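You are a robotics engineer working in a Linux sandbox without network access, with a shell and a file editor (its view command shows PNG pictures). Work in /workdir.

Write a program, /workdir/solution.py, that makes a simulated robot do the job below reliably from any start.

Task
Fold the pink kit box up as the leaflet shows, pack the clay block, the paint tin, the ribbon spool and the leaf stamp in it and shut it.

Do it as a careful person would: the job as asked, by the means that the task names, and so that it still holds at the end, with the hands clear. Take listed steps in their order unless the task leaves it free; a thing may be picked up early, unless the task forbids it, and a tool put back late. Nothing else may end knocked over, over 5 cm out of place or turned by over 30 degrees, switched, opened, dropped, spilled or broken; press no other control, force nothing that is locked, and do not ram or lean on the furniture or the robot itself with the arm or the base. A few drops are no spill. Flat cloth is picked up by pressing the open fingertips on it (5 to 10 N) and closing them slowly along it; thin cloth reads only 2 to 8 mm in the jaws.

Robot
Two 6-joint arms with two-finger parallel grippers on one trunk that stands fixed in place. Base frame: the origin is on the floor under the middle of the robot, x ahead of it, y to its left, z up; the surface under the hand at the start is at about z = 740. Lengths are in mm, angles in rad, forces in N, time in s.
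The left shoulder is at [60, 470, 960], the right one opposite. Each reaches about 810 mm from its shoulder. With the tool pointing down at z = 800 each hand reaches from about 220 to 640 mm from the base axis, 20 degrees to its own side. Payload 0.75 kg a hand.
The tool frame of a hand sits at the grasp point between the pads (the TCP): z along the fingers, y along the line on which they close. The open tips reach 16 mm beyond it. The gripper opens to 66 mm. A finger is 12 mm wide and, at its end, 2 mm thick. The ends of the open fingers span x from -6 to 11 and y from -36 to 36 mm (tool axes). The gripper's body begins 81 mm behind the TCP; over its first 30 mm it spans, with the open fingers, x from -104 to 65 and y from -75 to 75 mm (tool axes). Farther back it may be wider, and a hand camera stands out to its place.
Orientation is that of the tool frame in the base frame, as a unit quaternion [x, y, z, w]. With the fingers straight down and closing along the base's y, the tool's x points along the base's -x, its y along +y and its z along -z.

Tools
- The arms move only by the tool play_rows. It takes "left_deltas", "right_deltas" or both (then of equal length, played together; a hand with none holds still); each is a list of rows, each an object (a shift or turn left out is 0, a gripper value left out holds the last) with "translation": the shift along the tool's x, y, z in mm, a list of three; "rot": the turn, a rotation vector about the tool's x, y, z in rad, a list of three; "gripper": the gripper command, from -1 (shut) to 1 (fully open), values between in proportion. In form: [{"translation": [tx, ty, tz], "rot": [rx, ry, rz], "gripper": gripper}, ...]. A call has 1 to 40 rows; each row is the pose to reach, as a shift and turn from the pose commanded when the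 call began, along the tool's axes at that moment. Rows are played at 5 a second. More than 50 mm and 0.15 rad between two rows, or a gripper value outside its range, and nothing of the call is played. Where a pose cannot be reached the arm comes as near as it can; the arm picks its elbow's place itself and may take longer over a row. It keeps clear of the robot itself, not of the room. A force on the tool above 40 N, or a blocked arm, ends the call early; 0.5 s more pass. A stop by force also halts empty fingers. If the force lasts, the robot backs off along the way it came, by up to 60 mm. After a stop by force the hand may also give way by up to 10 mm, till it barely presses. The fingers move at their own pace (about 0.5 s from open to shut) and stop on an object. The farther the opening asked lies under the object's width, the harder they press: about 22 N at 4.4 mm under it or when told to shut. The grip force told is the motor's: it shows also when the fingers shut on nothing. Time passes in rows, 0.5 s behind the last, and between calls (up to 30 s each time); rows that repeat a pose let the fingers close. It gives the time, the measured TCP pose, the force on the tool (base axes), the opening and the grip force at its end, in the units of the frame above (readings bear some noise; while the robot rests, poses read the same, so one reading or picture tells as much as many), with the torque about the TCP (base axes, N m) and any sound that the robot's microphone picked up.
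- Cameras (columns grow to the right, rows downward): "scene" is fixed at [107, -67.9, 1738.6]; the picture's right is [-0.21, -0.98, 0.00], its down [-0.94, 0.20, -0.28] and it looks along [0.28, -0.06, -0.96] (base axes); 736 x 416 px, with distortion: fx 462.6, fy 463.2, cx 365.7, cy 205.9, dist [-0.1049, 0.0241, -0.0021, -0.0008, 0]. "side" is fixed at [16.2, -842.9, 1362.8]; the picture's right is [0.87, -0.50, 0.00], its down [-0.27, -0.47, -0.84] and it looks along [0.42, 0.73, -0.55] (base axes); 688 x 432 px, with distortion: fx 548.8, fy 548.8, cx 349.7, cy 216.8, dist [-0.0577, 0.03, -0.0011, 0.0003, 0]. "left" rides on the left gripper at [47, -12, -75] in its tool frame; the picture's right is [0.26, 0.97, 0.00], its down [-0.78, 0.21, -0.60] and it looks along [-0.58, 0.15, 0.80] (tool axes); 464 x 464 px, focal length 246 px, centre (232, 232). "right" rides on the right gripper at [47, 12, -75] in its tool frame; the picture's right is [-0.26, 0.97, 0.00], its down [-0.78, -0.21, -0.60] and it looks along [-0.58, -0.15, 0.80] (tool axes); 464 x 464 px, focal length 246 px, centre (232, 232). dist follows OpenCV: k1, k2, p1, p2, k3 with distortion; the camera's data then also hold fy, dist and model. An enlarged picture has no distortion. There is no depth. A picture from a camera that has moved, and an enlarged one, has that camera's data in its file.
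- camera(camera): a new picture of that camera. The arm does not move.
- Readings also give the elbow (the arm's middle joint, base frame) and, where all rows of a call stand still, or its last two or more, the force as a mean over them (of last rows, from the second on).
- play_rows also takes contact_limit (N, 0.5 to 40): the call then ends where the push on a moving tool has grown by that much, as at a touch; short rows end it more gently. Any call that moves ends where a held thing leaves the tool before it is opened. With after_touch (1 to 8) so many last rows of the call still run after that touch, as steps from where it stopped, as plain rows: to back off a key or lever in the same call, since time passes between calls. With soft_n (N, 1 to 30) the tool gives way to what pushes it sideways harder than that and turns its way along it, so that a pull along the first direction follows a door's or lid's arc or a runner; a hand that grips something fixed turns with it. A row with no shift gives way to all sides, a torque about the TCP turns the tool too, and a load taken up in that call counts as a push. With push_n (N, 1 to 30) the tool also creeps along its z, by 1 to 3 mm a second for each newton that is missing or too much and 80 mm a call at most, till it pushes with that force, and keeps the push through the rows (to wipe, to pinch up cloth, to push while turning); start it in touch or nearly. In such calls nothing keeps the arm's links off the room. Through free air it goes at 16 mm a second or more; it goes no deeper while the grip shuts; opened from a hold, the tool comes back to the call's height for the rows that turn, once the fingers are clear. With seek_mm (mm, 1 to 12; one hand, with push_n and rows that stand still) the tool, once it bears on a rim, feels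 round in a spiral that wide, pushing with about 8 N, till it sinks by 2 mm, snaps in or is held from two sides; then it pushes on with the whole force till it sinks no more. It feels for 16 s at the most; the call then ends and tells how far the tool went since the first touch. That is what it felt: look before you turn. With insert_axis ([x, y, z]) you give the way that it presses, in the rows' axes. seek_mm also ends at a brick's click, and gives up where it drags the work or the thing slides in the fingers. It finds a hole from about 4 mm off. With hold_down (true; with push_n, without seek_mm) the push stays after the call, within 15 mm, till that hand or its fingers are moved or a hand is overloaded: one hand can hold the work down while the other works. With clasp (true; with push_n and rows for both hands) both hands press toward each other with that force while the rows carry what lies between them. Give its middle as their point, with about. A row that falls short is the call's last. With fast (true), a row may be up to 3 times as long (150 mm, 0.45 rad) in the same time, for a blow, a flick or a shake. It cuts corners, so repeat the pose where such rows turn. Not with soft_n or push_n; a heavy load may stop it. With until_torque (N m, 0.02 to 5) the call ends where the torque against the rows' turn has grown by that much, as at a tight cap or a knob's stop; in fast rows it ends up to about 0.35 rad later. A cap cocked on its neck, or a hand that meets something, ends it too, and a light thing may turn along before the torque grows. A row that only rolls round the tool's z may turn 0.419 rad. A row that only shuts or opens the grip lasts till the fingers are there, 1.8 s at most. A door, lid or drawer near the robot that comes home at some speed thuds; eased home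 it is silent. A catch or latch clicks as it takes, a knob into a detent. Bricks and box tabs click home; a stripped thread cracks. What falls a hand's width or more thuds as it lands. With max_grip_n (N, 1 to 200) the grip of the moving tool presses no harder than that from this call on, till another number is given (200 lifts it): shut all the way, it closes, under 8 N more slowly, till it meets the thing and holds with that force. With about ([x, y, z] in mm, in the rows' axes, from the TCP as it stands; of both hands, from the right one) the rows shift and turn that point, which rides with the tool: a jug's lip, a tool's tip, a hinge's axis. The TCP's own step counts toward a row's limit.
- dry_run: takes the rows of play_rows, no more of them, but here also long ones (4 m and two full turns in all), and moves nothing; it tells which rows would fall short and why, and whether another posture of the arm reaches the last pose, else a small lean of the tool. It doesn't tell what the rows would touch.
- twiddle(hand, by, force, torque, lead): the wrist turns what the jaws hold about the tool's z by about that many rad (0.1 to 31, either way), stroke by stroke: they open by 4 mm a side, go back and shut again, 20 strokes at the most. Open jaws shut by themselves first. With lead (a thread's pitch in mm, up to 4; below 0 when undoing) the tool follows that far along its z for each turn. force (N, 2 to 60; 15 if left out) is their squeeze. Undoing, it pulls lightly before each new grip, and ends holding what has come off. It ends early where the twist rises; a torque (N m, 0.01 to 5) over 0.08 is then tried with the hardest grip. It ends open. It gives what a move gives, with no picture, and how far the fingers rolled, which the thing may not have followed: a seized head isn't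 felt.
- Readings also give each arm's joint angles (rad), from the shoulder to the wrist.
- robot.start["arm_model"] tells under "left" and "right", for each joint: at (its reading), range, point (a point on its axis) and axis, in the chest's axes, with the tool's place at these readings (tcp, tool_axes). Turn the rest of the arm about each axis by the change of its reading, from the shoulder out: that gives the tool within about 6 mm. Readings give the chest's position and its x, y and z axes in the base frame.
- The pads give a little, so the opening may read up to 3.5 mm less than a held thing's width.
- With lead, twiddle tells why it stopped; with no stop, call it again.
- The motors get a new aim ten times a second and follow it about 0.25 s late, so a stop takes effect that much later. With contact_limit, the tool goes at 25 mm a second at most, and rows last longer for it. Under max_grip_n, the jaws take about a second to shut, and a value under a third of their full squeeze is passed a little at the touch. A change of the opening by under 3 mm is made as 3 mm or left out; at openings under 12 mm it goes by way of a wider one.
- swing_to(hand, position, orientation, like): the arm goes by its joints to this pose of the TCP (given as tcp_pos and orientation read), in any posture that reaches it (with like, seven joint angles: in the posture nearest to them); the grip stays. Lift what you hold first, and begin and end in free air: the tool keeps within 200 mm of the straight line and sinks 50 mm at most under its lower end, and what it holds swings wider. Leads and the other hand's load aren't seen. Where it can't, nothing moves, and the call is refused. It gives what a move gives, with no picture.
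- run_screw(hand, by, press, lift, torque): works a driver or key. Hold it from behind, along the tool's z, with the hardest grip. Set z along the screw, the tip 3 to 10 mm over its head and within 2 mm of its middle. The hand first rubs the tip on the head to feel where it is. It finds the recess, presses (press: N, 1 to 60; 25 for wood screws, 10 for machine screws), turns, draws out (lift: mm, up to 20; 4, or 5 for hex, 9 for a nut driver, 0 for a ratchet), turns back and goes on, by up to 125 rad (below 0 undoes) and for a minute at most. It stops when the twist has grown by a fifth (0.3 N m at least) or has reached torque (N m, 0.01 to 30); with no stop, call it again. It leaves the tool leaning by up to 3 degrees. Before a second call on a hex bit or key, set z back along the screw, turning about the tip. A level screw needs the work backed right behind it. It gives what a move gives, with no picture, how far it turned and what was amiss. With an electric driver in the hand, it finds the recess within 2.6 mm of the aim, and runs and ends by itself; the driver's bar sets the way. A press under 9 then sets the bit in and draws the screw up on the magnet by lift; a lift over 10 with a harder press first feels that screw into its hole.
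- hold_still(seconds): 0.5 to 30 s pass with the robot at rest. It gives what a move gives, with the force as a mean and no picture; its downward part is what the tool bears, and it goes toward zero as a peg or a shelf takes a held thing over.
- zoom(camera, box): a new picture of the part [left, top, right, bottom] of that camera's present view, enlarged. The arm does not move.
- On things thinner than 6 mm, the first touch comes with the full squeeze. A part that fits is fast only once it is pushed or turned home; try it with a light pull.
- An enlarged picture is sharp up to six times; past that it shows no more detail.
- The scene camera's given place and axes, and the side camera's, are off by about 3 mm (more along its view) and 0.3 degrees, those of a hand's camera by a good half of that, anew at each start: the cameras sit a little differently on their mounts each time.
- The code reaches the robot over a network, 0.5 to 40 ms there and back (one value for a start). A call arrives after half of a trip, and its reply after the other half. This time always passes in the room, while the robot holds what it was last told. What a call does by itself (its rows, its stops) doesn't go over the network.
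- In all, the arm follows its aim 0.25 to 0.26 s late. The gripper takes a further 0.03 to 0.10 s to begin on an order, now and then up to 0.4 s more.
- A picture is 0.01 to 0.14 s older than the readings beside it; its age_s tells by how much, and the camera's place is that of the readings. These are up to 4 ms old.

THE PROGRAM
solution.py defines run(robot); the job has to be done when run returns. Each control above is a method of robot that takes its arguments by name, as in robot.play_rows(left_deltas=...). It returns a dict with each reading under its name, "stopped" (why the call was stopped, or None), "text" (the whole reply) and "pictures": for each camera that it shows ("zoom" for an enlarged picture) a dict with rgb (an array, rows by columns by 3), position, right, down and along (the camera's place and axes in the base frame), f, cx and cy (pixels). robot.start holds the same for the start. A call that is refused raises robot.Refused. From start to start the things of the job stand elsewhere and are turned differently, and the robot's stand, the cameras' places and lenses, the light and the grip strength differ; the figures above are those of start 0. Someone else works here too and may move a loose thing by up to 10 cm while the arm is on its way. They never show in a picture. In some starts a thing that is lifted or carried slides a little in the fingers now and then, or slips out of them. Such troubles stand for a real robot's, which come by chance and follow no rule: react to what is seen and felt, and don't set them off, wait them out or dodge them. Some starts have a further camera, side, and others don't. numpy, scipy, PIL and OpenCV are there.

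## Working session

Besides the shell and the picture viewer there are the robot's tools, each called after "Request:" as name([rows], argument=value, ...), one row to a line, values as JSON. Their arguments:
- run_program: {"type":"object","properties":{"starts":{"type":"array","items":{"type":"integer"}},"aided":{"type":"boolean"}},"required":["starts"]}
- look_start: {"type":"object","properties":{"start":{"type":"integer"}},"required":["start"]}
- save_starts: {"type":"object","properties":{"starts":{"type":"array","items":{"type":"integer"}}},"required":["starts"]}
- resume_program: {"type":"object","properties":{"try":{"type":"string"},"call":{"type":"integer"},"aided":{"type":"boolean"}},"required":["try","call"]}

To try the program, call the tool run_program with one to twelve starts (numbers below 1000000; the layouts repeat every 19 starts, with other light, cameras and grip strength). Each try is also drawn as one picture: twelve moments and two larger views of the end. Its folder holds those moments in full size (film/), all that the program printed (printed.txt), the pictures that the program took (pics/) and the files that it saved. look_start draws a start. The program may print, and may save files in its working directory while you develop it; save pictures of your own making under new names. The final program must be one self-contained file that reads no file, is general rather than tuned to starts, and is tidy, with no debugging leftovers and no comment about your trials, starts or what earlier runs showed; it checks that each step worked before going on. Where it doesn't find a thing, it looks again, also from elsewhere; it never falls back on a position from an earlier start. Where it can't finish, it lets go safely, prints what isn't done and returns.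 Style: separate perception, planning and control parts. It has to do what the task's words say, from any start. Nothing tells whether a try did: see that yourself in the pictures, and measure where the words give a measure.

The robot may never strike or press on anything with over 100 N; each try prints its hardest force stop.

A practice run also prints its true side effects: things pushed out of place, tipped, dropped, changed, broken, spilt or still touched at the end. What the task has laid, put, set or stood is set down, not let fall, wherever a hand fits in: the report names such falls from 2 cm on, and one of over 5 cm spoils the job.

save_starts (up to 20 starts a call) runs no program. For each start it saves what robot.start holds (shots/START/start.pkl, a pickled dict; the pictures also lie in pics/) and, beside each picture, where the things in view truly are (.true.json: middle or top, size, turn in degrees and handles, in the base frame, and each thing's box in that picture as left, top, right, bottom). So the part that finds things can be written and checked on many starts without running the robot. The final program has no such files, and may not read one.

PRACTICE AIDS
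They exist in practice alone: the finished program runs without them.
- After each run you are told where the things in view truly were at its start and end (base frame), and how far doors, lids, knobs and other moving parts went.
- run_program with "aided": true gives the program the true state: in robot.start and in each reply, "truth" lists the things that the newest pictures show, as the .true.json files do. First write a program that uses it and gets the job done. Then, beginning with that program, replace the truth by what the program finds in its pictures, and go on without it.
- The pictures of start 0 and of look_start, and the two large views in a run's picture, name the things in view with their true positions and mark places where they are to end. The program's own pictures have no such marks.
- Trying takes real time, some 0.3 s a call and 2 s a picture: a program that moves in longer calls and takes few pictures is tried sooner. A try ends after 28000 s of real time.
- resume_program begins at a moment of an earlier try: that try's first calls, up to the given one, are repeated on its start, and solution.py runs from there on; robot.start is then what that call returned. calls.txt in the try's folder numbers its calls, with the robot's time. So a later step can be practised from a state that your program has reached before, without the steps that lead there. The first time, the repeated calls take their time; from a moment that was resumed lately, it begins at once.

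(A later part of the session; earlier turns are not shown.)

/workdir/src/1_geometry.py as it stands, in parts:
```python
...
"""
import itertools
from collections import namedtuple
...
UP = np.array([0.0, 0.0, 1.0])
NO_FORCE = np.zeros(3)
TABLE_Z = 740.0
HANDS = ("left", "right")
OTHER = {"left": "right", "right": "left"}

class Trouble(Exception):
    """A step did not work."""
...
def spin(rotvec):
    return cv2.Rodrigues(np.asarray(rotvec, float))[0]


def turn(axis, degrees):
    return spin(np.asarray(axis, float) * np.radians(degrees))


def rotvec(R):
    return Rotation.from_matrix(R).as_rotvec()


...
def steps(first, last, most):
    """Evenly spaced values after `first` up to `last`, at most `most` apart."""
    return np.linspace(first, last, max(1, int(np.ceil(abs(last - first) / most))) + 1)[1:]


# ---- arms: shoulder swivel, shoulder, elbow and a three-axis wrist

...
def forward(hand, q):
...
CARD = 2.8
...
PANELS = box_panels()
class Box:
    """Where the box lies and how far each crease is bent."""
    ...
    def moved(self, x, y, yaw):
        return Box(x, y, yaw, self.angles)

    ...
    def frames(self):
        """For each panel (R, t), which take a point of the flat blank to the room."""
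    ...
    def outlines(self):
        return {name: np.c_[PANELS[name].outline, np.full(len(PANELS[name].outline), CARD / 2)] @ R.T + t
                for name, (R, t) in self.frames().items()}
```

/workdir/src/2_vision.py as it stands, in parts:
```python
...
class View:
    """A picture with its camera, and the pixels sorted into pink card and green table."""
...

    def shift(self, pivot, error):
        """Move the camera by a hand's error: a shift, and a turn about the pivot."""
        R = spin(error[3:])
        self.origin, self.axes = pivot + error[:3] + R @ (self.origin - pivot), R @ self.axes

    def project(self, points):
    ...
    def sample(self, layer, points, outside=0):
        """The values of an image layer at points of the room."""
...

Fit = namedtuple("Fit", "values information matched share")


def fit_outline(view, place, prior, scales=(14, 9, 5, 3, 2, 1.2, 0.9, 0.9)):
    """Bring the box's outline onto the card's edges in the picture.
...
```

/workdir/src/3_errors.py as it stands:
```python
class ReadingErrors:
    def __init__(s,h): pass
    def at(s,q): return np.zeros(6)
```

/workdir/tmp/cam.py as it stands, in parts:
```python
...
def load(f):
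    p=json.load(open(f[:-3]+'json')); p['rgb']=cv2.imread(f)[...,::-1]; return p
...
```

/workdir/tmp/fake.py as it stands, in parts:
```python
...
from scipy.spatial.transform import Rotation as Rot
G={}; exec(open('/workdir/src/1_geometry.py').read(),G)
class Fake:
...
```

View /workdir/tmp/a.png

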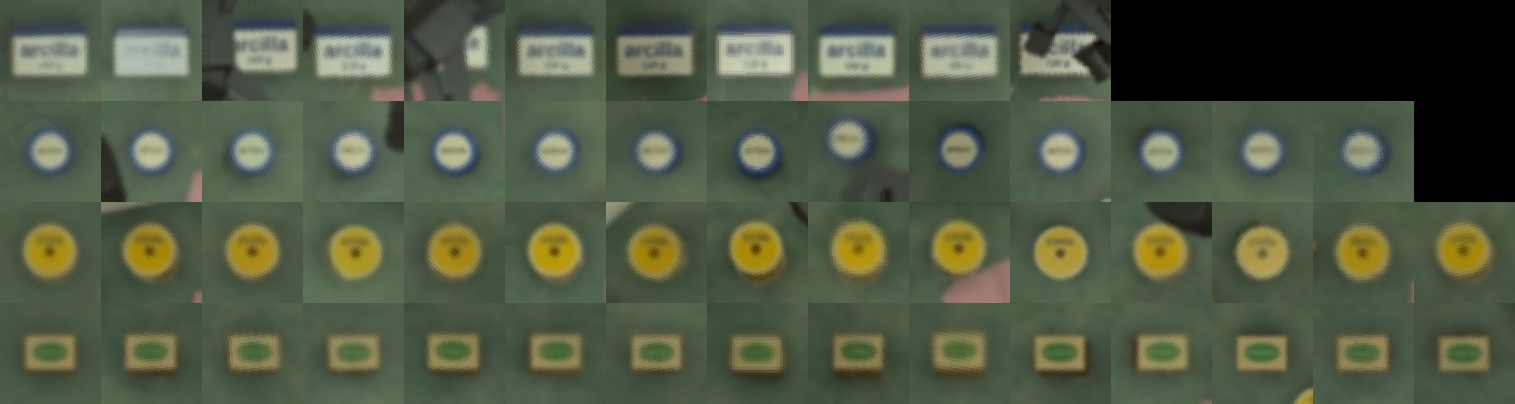

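```bash
cd /workdir && rm src/3_errors.py && python3 - <<'E'
import re
s=open('src/1_geometry.py').read()
s=s.replace('''# ---- arms: shoulder swivel''','''def on_table(along, across, height=0.0):
    return along * ALONG + across * ACROSS + (TABLE_Z + height) * UP


# ---- arms: shoulder swivel''')
s=s.replace('''HANDS = ("left", "right")
''','''HANDS = ("left", "right")
''').replace('''TABLE_Z = 740.0
''','''TABLE_Z = 740.0
ALONG, ACROSS = np.array([[1.0, 1.0, 0.0], [1.0, -1.0, 0.0]]) / np.sqrt(2)  # the table's own axes
''')
s+='''
    def crease(self, name):
        """The middle of a panel's hinge, the way out of it when flat, and the way that it folds."""
        panel = PANELS[name]
        R, t = self.frames()[panel.parent]
        return R @ panel.hinge + t, R @ panel.outward, R[:, 2]

    def cloud(self):
        return np.vstack([SURFACES[name] @ R.T + t for name, (R, t) in self.frames().items()])


def surface_samples(outline, spacing=9.0):
    low, high = outline.min(0), outline.max(0)
    grid = itertools.product(*(np.r_[a, steps(a, b, spacing)] for a, b in zip(low, high)))
    polygon = outline.astype(np.float32)
    return np.array([(u, v, CARD / 2) for u, v in grid if cv2.pointPolygonTest(polygon, (u, v), True) > -4])


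SURFACES = {name: surface_samples(panel.outline) for name, panel in PANELS.items()}

# ---- the things to pack: size, the grip that each takes, and its top as patches of colour.
# A patch is (shape, length, width, sideways offset, colour as a multiple of the table's).

WHITE, BLUE, YELLOW = (2.3, 2.0, 2.3), (0.72, 0.8, 1.4), (2.4, 1.7, 0.3)
Kind = namedtuple("Kind", "size round grip patches")
KINDS = {
    "clay block": Kind((75, 50, 18), False, 7, [("box", 75, 50, 0, WHITE), ("box", 75, 9, 20.5, BLUE)]),
    "paint tin": Kind((46, 46, 19), True, 12, [("oval", 46, 46, 0, BLUE), ("oval", 35, 35, 0, WHITE)]),
    "ribbon spool": Kind((52, 52, 18), True, 8, [("oval", 52, 52, 0, WHITE), ("oval", 48, 48, 0, YELLOW)]),
    "leaf stamp": Kind((50, 34, 19), False, 12, [("box", 50, 34, 0, (2.0, 1.55, 1.3)),
                                                 ("oval", 37, 20, 0, (0.9, 1.2, 0.85))]),
}


class Thing(namedtuple("Thing", "name foot yaw")):
    """One of the things to pack; foot is the middle of its underside."""

    @property
    def kind(self):
        return KINDS[self.name]

    def cloud(self):
        length, width, height = self.kind.size
        angles = np.linspace(0, 2 * np.pi, 32, endpoint=False)
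        rim = np.c_[np.cos(angles), np.sin(angles)]
        if not self.kind.round:
            rim /= np.abs(rim).max(1, keepdims=True)
        local = np.vstack([np.c_[rim * scale * [length / 2, width / 2], np.full(len(rim), z)]
                           for scale, z in ((1, 3), (1, height / 2), (1, height), (0.5, height))])
        return self.foot + local @ turn(UP, self.yaw).T
'''
open('src/1_geometry.py','w').write(s)
E
cat > src/3_belief.py <<'E'


def table_grid(middle, reach, spacing, z):
    """A square of points at the level z; rows run along x and columns along y."""
    offsets = np.arange(-round(reach / spacing), round(reach / spacing) + 1) * spacing
    return np.stack(np.meshgrid(middle[0] + offsets, middle[1] + offsets, [z], indexing="ij"), -1)[:, :, 0]


TABLE_MIDDLE = on_table(250, 380)


def find_box(view, box):
    """Search the whole table for a box that is folded like this one."""
    spacing, half = 4.0, 95
    grid = table_grid(TABLE_MIDDLE, 620, spacing, TABLE_Z)
    evidence = view.sample(view.pink.astype(np.float32) - view.green, grid)
    best = (-np.inf, box)
    for yaw in range(0, 360, 4):
        shape = np.zeros((2 * half + 1,) * 2, np.float32)
        for outline in box.moved(box.x, box.y, yaw).outlines().values():
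            shadow = view.origin + (outline - view.origin) * (TABLE_Z - view.origin[2]) / (outline - view.origin)[:, 2:]
            cv2.fillPoly(shape, [np.round((shadow - box.origin)[:, 1::-1] / spacing + half).astype(np.int32)], 1.0)
        _, score, _, (column, row) = cv2.minMaxLoc(cv2.matchTemplate(evidence, shape, cv2.TM_CCORR))
        if score > best[0]:
            best = (score, box.moved(*grid[row + half, column + half, :2], yaw))
    return best[1]


# ---- the things and the leaflet in a picture

PINK = (2.37, 1.52, 1.9)


def balanced(view):
    """The picture's colours as multiples of the table's, with the pink card made to look like table."""
    if view.green.sum() + view.pink.sum() < 2000:
        raise Trouble("a picture shows neither the table nor the box")
    colours = view.smooth / np.median(np.vstack([view.smooth[view.green], view.smooth[view.pink] / PINK]), 0)
    colours[view.pink] = 1.0
    colours[colours.max(2) < 0.8] = 0.8
    return colours.astype(np.float32)


def drawing(kind, yaw, spacing):
    """A thing's top, with a strip of table around it."""
    local = table_grid((0, 0), np.hypot(*kind.size[:2]) / 2 + 4 - 3 * kind.round, spacing, 0.0) @ turn(UP, yaw)
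    picture = np.ones(local.shape, np.float32)
    for shape, length, width, offset, colour in kind.patches:
        x, y = np.abs(local[..., 0]), np.abs(local[..., 1] - offset)
        outside = (np.maximum(x - length / 2, y - width / 2) if shape == "box"
                   else (np.hypot(x / length, y / width) - 0.5) * width)
        cover = np.clip(0.5 - outside / max(spacing, 2), 0, 1)[..., None]
        picture += cover * (colour - picture)
    return picture


def find_thing(view, name, middle, reach, floor):
    """The best likeness of a thing within reach of a point, and how like it is, up to 1."""
    kind, colours = KINDS[name], balanced(view)
    yaws = np.arange(0, 360, 12)
    for spacing in (3.0, 1.0):
        grid = table_grid(middle, reach + max(kind.size), spacing, floor + kind.size[2])
        top_view, found = view.sample(colours, grid, outside=1.0), []
        for yaw in [0] if kind.round else yaws:
            pattern = drawing(kind, yaw, spacing)
            scores = cv2.matchTemplate(top_view, pattern, cv2.TM_CCOEFF_NORMED)
            gain = cv2.matchTemplate(top_view, pattern, cv2.TM_CCOEFF) / (pattern.var((0, 1)).sum() * len(pattern) ** 2)
            _, score, _, (column, row) = cv2.minMaxLoc(scores * np.clip(gain / 0.45, 0, 1))
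            found.append((score, yaw, *grid[row + len(pattern) // 2, column + len(pattern) // 2, :2]))
        score, yaw, *middle = max(found)
        reach, yaws = 0, yaw + np.arange(-10, 11, 2)
    return Thing(name, np.array([*middle, floor]), yaw), score


def find_leaflet(view):
    """Points on the leaflet, which leans back from its foot line; none where it is not seen."""
    grid = table_grid(TABLE_MIDDLE, 520, 4.0, TABLE_Z)
    colours = view.sample(balanced(view), grid)
    paper = (colours.min(2) > 1.35) & (grid @ ALONG < WALL - 40) & (grid @ ACROSS > TABLE_EDGE + 200)
    labels, count = ndimage.label(ndimage.binary_opening(ndimage.binary_fill_holes(paper), iterations=2))
    sizes = np.bincount(labels.ravel(), minlength=2)
    if count == 0 or sizes[1:].max() < 1000:
        return np.zeros((0, 3))
    shadow = grid[labels == 1 + sizes[1:].argmax()]
    backs = [turn(UP, angle) @ ACROSS for angle in np.arange(-30, 30.5, 0.5)]
    back = max(backs, key=lambda way: np.sum(shadow @ way < np.min(shadow @ way) + 16))
    foot = shadow[shadow @ back < np.min(shadow @ back) + 16]
    side = np.cross(UP, back)
    corner = TABLE_Z * UP + np.min(foot @ back) * back + np.max(foot @ side) * side
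    rise = np.cos(LEAFLET_LEAN) * UP + np.sin(LEAFLET_LEAN) * back
    return np.array([corner - a * side + b * rise for a in range(-6, 430, 12) for b in range(0, 301, 12)])


# ---- what all pictures so far have shown

def hand_error(hand, q, faults):
    """How a hand truly stands against its reading: a shift, and a turn about the TCP.

    The faults are the joints' zero offsets, the sag of shoulder and elbow, and a fixed shift and turn.
    """
    read = forward(hand, q)
    sag = -faults[6:8] * read.jacobian[2, 1:3] / 500
    true = forward(hand, q + faults[:6] + np.r_[0, sag, 0, 0, 0])
    return np.r_[true.tcp - read.tcp, rotvec(true.R @ read.R.T)] + faults[8:]


class Belief:
    """One Gaussian over the arms' faults, the cameras' mounts, and the box's place and folds."""

    ARM = np.r_[np.radians([1.3, 0.6, 0.6, 4, 1.5, 4, 0.4, 0.4]), 3, 3, 3, np.radians([0.4] * 3)]
    HAND_MOUNT = np.r_[1.8, 1.8, 1.8, np.radians([0.2] * 3)]
    SCENE_MOUNT = np.r_[3, 3, 6, np.radians([0.3] * 3)]
    NOISE = {"scene": np.r_[0.5, 0.5, 0.5, np.radians([0.02] * 3)],
             **dict.fromkeys(HANDS, np.r_[0.8, 0.8, 0.8, np.radians([0.15] * 3)])}

    def __init__(self):
        spreads = {"left": self.ARM, "right": self.ARM, "left camera": self.HAND_MOUNT,
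                   "right camera": self.HAND_MOUNT, "scene camera": self.SCENE_MOUNT,
                   "box": np.ones(3), **{name: [0.2] for name in PANELS}}
        ends = np.cumsum([len(spread) for spread in spreads.values()])
        self.index = {key: np.arange(end - len(spread), end) for (key, spread), end in zip(spreads.items(), ends)}
        self.mean = np.zeros(ends[-1])
        self.cov = np.diag(np.concatenate(list(spreads.values())) ** 2)

    def reset(self, key, value, spread):
        index = self.index[key]
        self.mean[index] = value
        self.cov[index], self.cov[:, index] = 0.0, 0.0
        self.cov[index, index] = np.square(spread)

    def loosen(self, key, spread):
        self.cov[self.index[key], self.index[key]] += np.square(spread)

    def spread(self, key):
        return np.sqrt(self.cov[self.index[key], self.index[key]])

    @property
    def box(self):
        return Box(*self.mean[self.index["box"]], {name: self.mean[self.index[name][0]] for name in PANELS})

    def hand_error(self, hand, q):
        return hand_error(hand, q, self.mean[self.index[hand]])

    def camera_error(self, camera, q, state):
        mount = state[self.index[camera + " camera"]]
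        if camera not in HANDS:
            return mount
        return hand_error(camera, q, state[self.index[camera]]) + (mount.reshape(2, 3) @ forward(camera, q).R.T).ravel()

    def corrected(self, shot):
        return shot.view.shifted(shot.pivot, self.camera_error(shot.camera, shot.q, self.mean))

    def observe(self, shot):
        """Learn from the box's outline in a picture, if that fits. Gives the fit."""
        loose = [name for name in PANELS if self.spread(name)[0] > 0.5]
        index = np.concatenate([self.index[key] for key in ["box"] + loose])

        def unknowns(state):
            return np.r_[self.camera_error(shot.camera, shot.q, state), state[index]]

        expected, angles = unknowns(self.mean), self.box.angles
        H = np.column_stack([(unknowns(self.mean + step) - expected) / 1e-4 for step in np.eye(len(self.mean)) * 1e-4])
        prior = H @ self.cov @ H.T + np.diag(np.r_[self.NOISE[shot.camera], [0.01] * 3, [0.7] * len(loose)] ** 2)

        def place(values):
            values = expected + values
            return Box(*values[6:9], angles | dict(zip(loose, values[9:]))), shot.view.shifted(shot.pivot, values[:6])

        fit = fit_outline(shot.view, place, prior)
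        if fit.good:
            gain = self.cov @ H.T @ np.linalg.inv(prior)
            self.mean += gain @ fit.values
            self.cov -= gain @ (prior - np.linalg.inv(np.linalg.inv(prior) + fit.information)) @ gain.T
        return fit


Shot = namedtuple("Shot", "camera view q pivot")  # a view, with the joints and TCP as read if it is a hand's
E
python3 - <<'E'
s=open('/workdir/src/2_vision.py').read()
s=s.replace('''    def shift(self, pivot, error):
        """Move the camera by a hand's error: a shift, and a turn about the pivot."""
        R = spin(error[3:])
        self.origin, self.axes = pivot + error[:3] + R @ (self.origin - pivot), R @ self.axes
''','''    def shifted(self, pivot, error):
        """The same picture with its camera moved by an error: a shift, and a turn about the pivot."""
        view, R = copy.copy(self), spin(error[3:])
        view.origin, view.axes = pivot + error[:3] + R @ (self.origin - pivot), R @ self.axes
        return view
''')
s=s.replace('''Fit = namedtuple("Fit", "values information matched share")
''','''class Fit(namedtuple("Fit", "values information matched share")):
    @property
    def good(self):
        return self.matched > 80 and self.share > 0.55
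''')
open('/workdir/src/2_vision.py','w').write(s)
s=open('/workdir/src/1_geometry.py').read()
s=s.replace('import itertools','import copy\nimport itertools')
s=s.replace('''HANDS = ("left", "right")
''','''TABLE_EDGE, WALL = 145.0, 628.0  # across the table to its left edge, and along it to the wall behind
CHEST = 170.0                    # how far the robot's chest plate stands out over the table
LEAFLET_LEAN = np.radians(25)
HANDS = ("left", "right")
''')
open('/workdir/src/1_geometry.py','w').write(s)
E
cat > tmp/t2.py <<'E'
import glob,pickle,copy,sys,json,time
exec(''.join(open(f).read() for f in sorted(glob.glob('/workdir/src/[1-3]*.py'))))
np.set_printoptions(precision=1,suppress=True,linewidth=200)
for i in range(19):
    d=pickle.load(open(f'shots/{i}/start.pkl','rb')); v=View(d['pictures']['scene']); T={}
    for f in glob.glob(f'shots/{i}/pics/*.true.json'):
        for t in json.load(open(f))['things']: T[t['name']]=t
    t0=time.time(); b=find_box(v,Box(*TABLE_MIDDLE[:2],0)); t=T['pink kit box']
    B=Belief(); B.reset('box',[b.x,b.y,b.yaw],[8,8,3]); fs=[B.observe(Shot('scene',v,None,v.origin))]
    for h in HANDS: fs.append(B.observe(Shot(h,View(d['pictures'][h]),np.delete(d[h+'_joint angles'],2),np.array(d[h+'_tcp_pos']))))
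    b2=B.box; v=B.corrected(Shot('scene',v,None,v.origin))
    s=f'{i:2d} box {np.r_[b2.x,b2.y,b2.yaw]-np.r_[t["centre"][:2],t["yaw"]-90]} '+' '.join('%.2f'%f.share for f in fs)
    for n in KINDS:
        th,sc=find_thing(v,n,TABLE_MIDDLE,400,TABLE_Z); t=T.get(n)
        s+=' | %.2f '%sc+(str(np.r_[th.foot[:2]-t['centre'][:2],0 if KINDS[n].round else (th.yaw-t['yaw']+90)%180-90].round().astype(int)) if t else '--')
    L=find_leaflet(v); t=T.get('leaflet')
    if len(L) and t:
        loc=(L-t['centre'])@turn(UP,t['yaw']); s+=f' L {loc.min(0)[:2].round()} {loc.max(0)[:2].round()}'
    else: s+=f' L {len(L)}'
    print(s,'%.1fs'%(time.time()-t0))
E
python3 tmp/t2.py
```

```text
 0 box [-2.2 -2.6  0.3] 0.97 0.82 0.93 | 0.67 [-7 -4 -2] | 0.78 [-117   45    0] | 0.88 [-3 -2  0] | 0.88 [-3 -3  0] L [-217. -105.] [219.  37.] 3.2s
 1 box [-4.   1.9 -0.7] 0.97 0.88 0.91 | 0.69 [  16 -490  -73] | 0.94 [-3  2  0] | 0.90 [-4  1  0] | 0.88 [-3  1  1] L 962 2.9s
 2 box [-6.  -1.2 -0.4] 0.88 0.95 0.99 | 0.94 [-6 -2 -1] | 0.93 [-7 -1  0] | 0.88 [-6 -2  0] | 0.88 [-7 -2 -1] L [-208.  -44.] [232. 116.] 3.0s
 3 box [-5.2 -2.7 -0.2] 0.97 0.82 0.90 | 0.70 [-12   6  66] | 0.92 [-6 -2  0] | 0.89 [-6 -1  0] | 0.87 [-6 -2  0] L 962 3.0s
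 4 box [ 5.2  4.1 -0.3] 0.98 0.73 0.88 | 0.84 [ 8 -4  0] | 0.94 [4 5 0] | 0.90 [5 5 0] | 0.89 [ 5  5 -1] L [-14. -95.] [420.  39.] 3.1s
 5 box [-3.3  7.1 -0.5] 0.93 0.99 0.96 | 0.84 [-5  8  3] | 0.82 [-367  121    0] | 0.89 [-3  8  0] | 0.88 [-3  7  0] L [-218. -103.] [215.  28.] 3.2s
 6 box [-3.8 -0.3  0. ] 0.88 0.87 0.92 | 0.92 [-5 -1  1] | 0.94 [-4 -1  0] | 0.42 [4 7 0] | 0.88 [-4 -1  1] L [-214. -163.] [232.  30.] 3.2s
 7 box [-3.3  3.1 -0.1] 0.95 0.96 0.96 | 0.64 [  24 -585  -38] | 0.92 [-4  4  0] | 0.89 [-4  4  0] | 0.87 [-3  4  0] L [-228. -110.] [216.  65.] 3.2s
 8 box [ 4.8  0.5 -0.3] 0.95 0.98 0.94 | 0.59 [-119 -561   24] | 0.93 [3 2 0] | 0.88 [4 1 0] | 0.86 [4 1 0] L [-221.  -91.] [211.  35.] 3.2s
 9 box [-0.5 -2.2 -0.3] 0.93 0.94 0.99 | 0.73 [-5 -2 10] | 0.92 [-1 -2  0] | 0.88 [ 0 -3  0] | 0.84 [ 0 -2 -1] L [-218.  -93.] [214.  34.] 3.2s
10 box [-3.5 -2.2 -0.4] 0.98 0.46 1.00 | 0.73 [-4 -4 -2] | 0.74 [ -98 -336    0] | 0.89 [-3 -3  0] | 0.86 [-3 -2  0] L [-107. -100.] [327.  35.] 3.2s
11 box [-0.1  0.9  0.1] 0.91 0.64 0.98 | 0.92 [-2  1  0] | 0.71 [-179  219    0] | 0.88 [0 1 0] | 0.88 [0 2 0] L [-217.  -95.] [216.  36.] 3.2s
12 box [ 0.4  1.7 -0.1] 0.91 0.77 1.00 | 0.92 [-2  2  1] | 0.93 [0 3 0] | 0.87 [0 3 0] | 0.91 [-1  3  0] L 962 3.2s
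13 box [-4.2 -3.1  0.5] 0.98 0.75 0.93 | 0.95 [-7 -4  1] | 0.93 [-5 -3  0] | 0.88 [-4 -2  0] | 0.90 [-5 -2  0] L [-119.  -64.] [324. 110.] 3.1s
14 box [-2.4 -0.9  0.2] 0.92 0.86 0.92 | 0.93 [-3 -1  1] | 0.93 [-2  0  0] | 0.78 [-2  0  0] | 0.88 [-3 -1  0] L 962 3.0s
15 box [ 1.3 -0.8  0. ] 0.98 0.73 0.99 | 0.72 [ -87 -607  -28] | 0.93 [ 1 -1  0] | 0.89 [ 2 -1  0] | 0.88 [1 0 1] L [-218.  -96.] [217.  42.] 3.0s
16 box [-0.3  4.   0.8] 0.89 0.87 0.98 | 0.94 [-3  5  0] | 0.71 [-210  151    0] | 0.88 [-1  7  0] | 0.87 [-1  5  1] L [-223. -100.] [212.  38.] 3.0s
17 box [-2.7  0.9 -0.6] 1.00 0.87 1.00 | 0.75 [ -30 -529   71] | 0.93 [-2  0  0] | 0.89 [-3  1  0] | 0.89 [-3  1  0] L [-239.   94.] [206. 276.] 2.9s
18 box [6.3 4.7 0.3] 0.91 1.00 0.00 | 0.93 [ 5  4 -1] | 0.93 [6 5 0] | 0.87 [5 4 0] | 0.88 [ 6  4 -1] L [-225. -100.] [207.  27.] 2.9s
```

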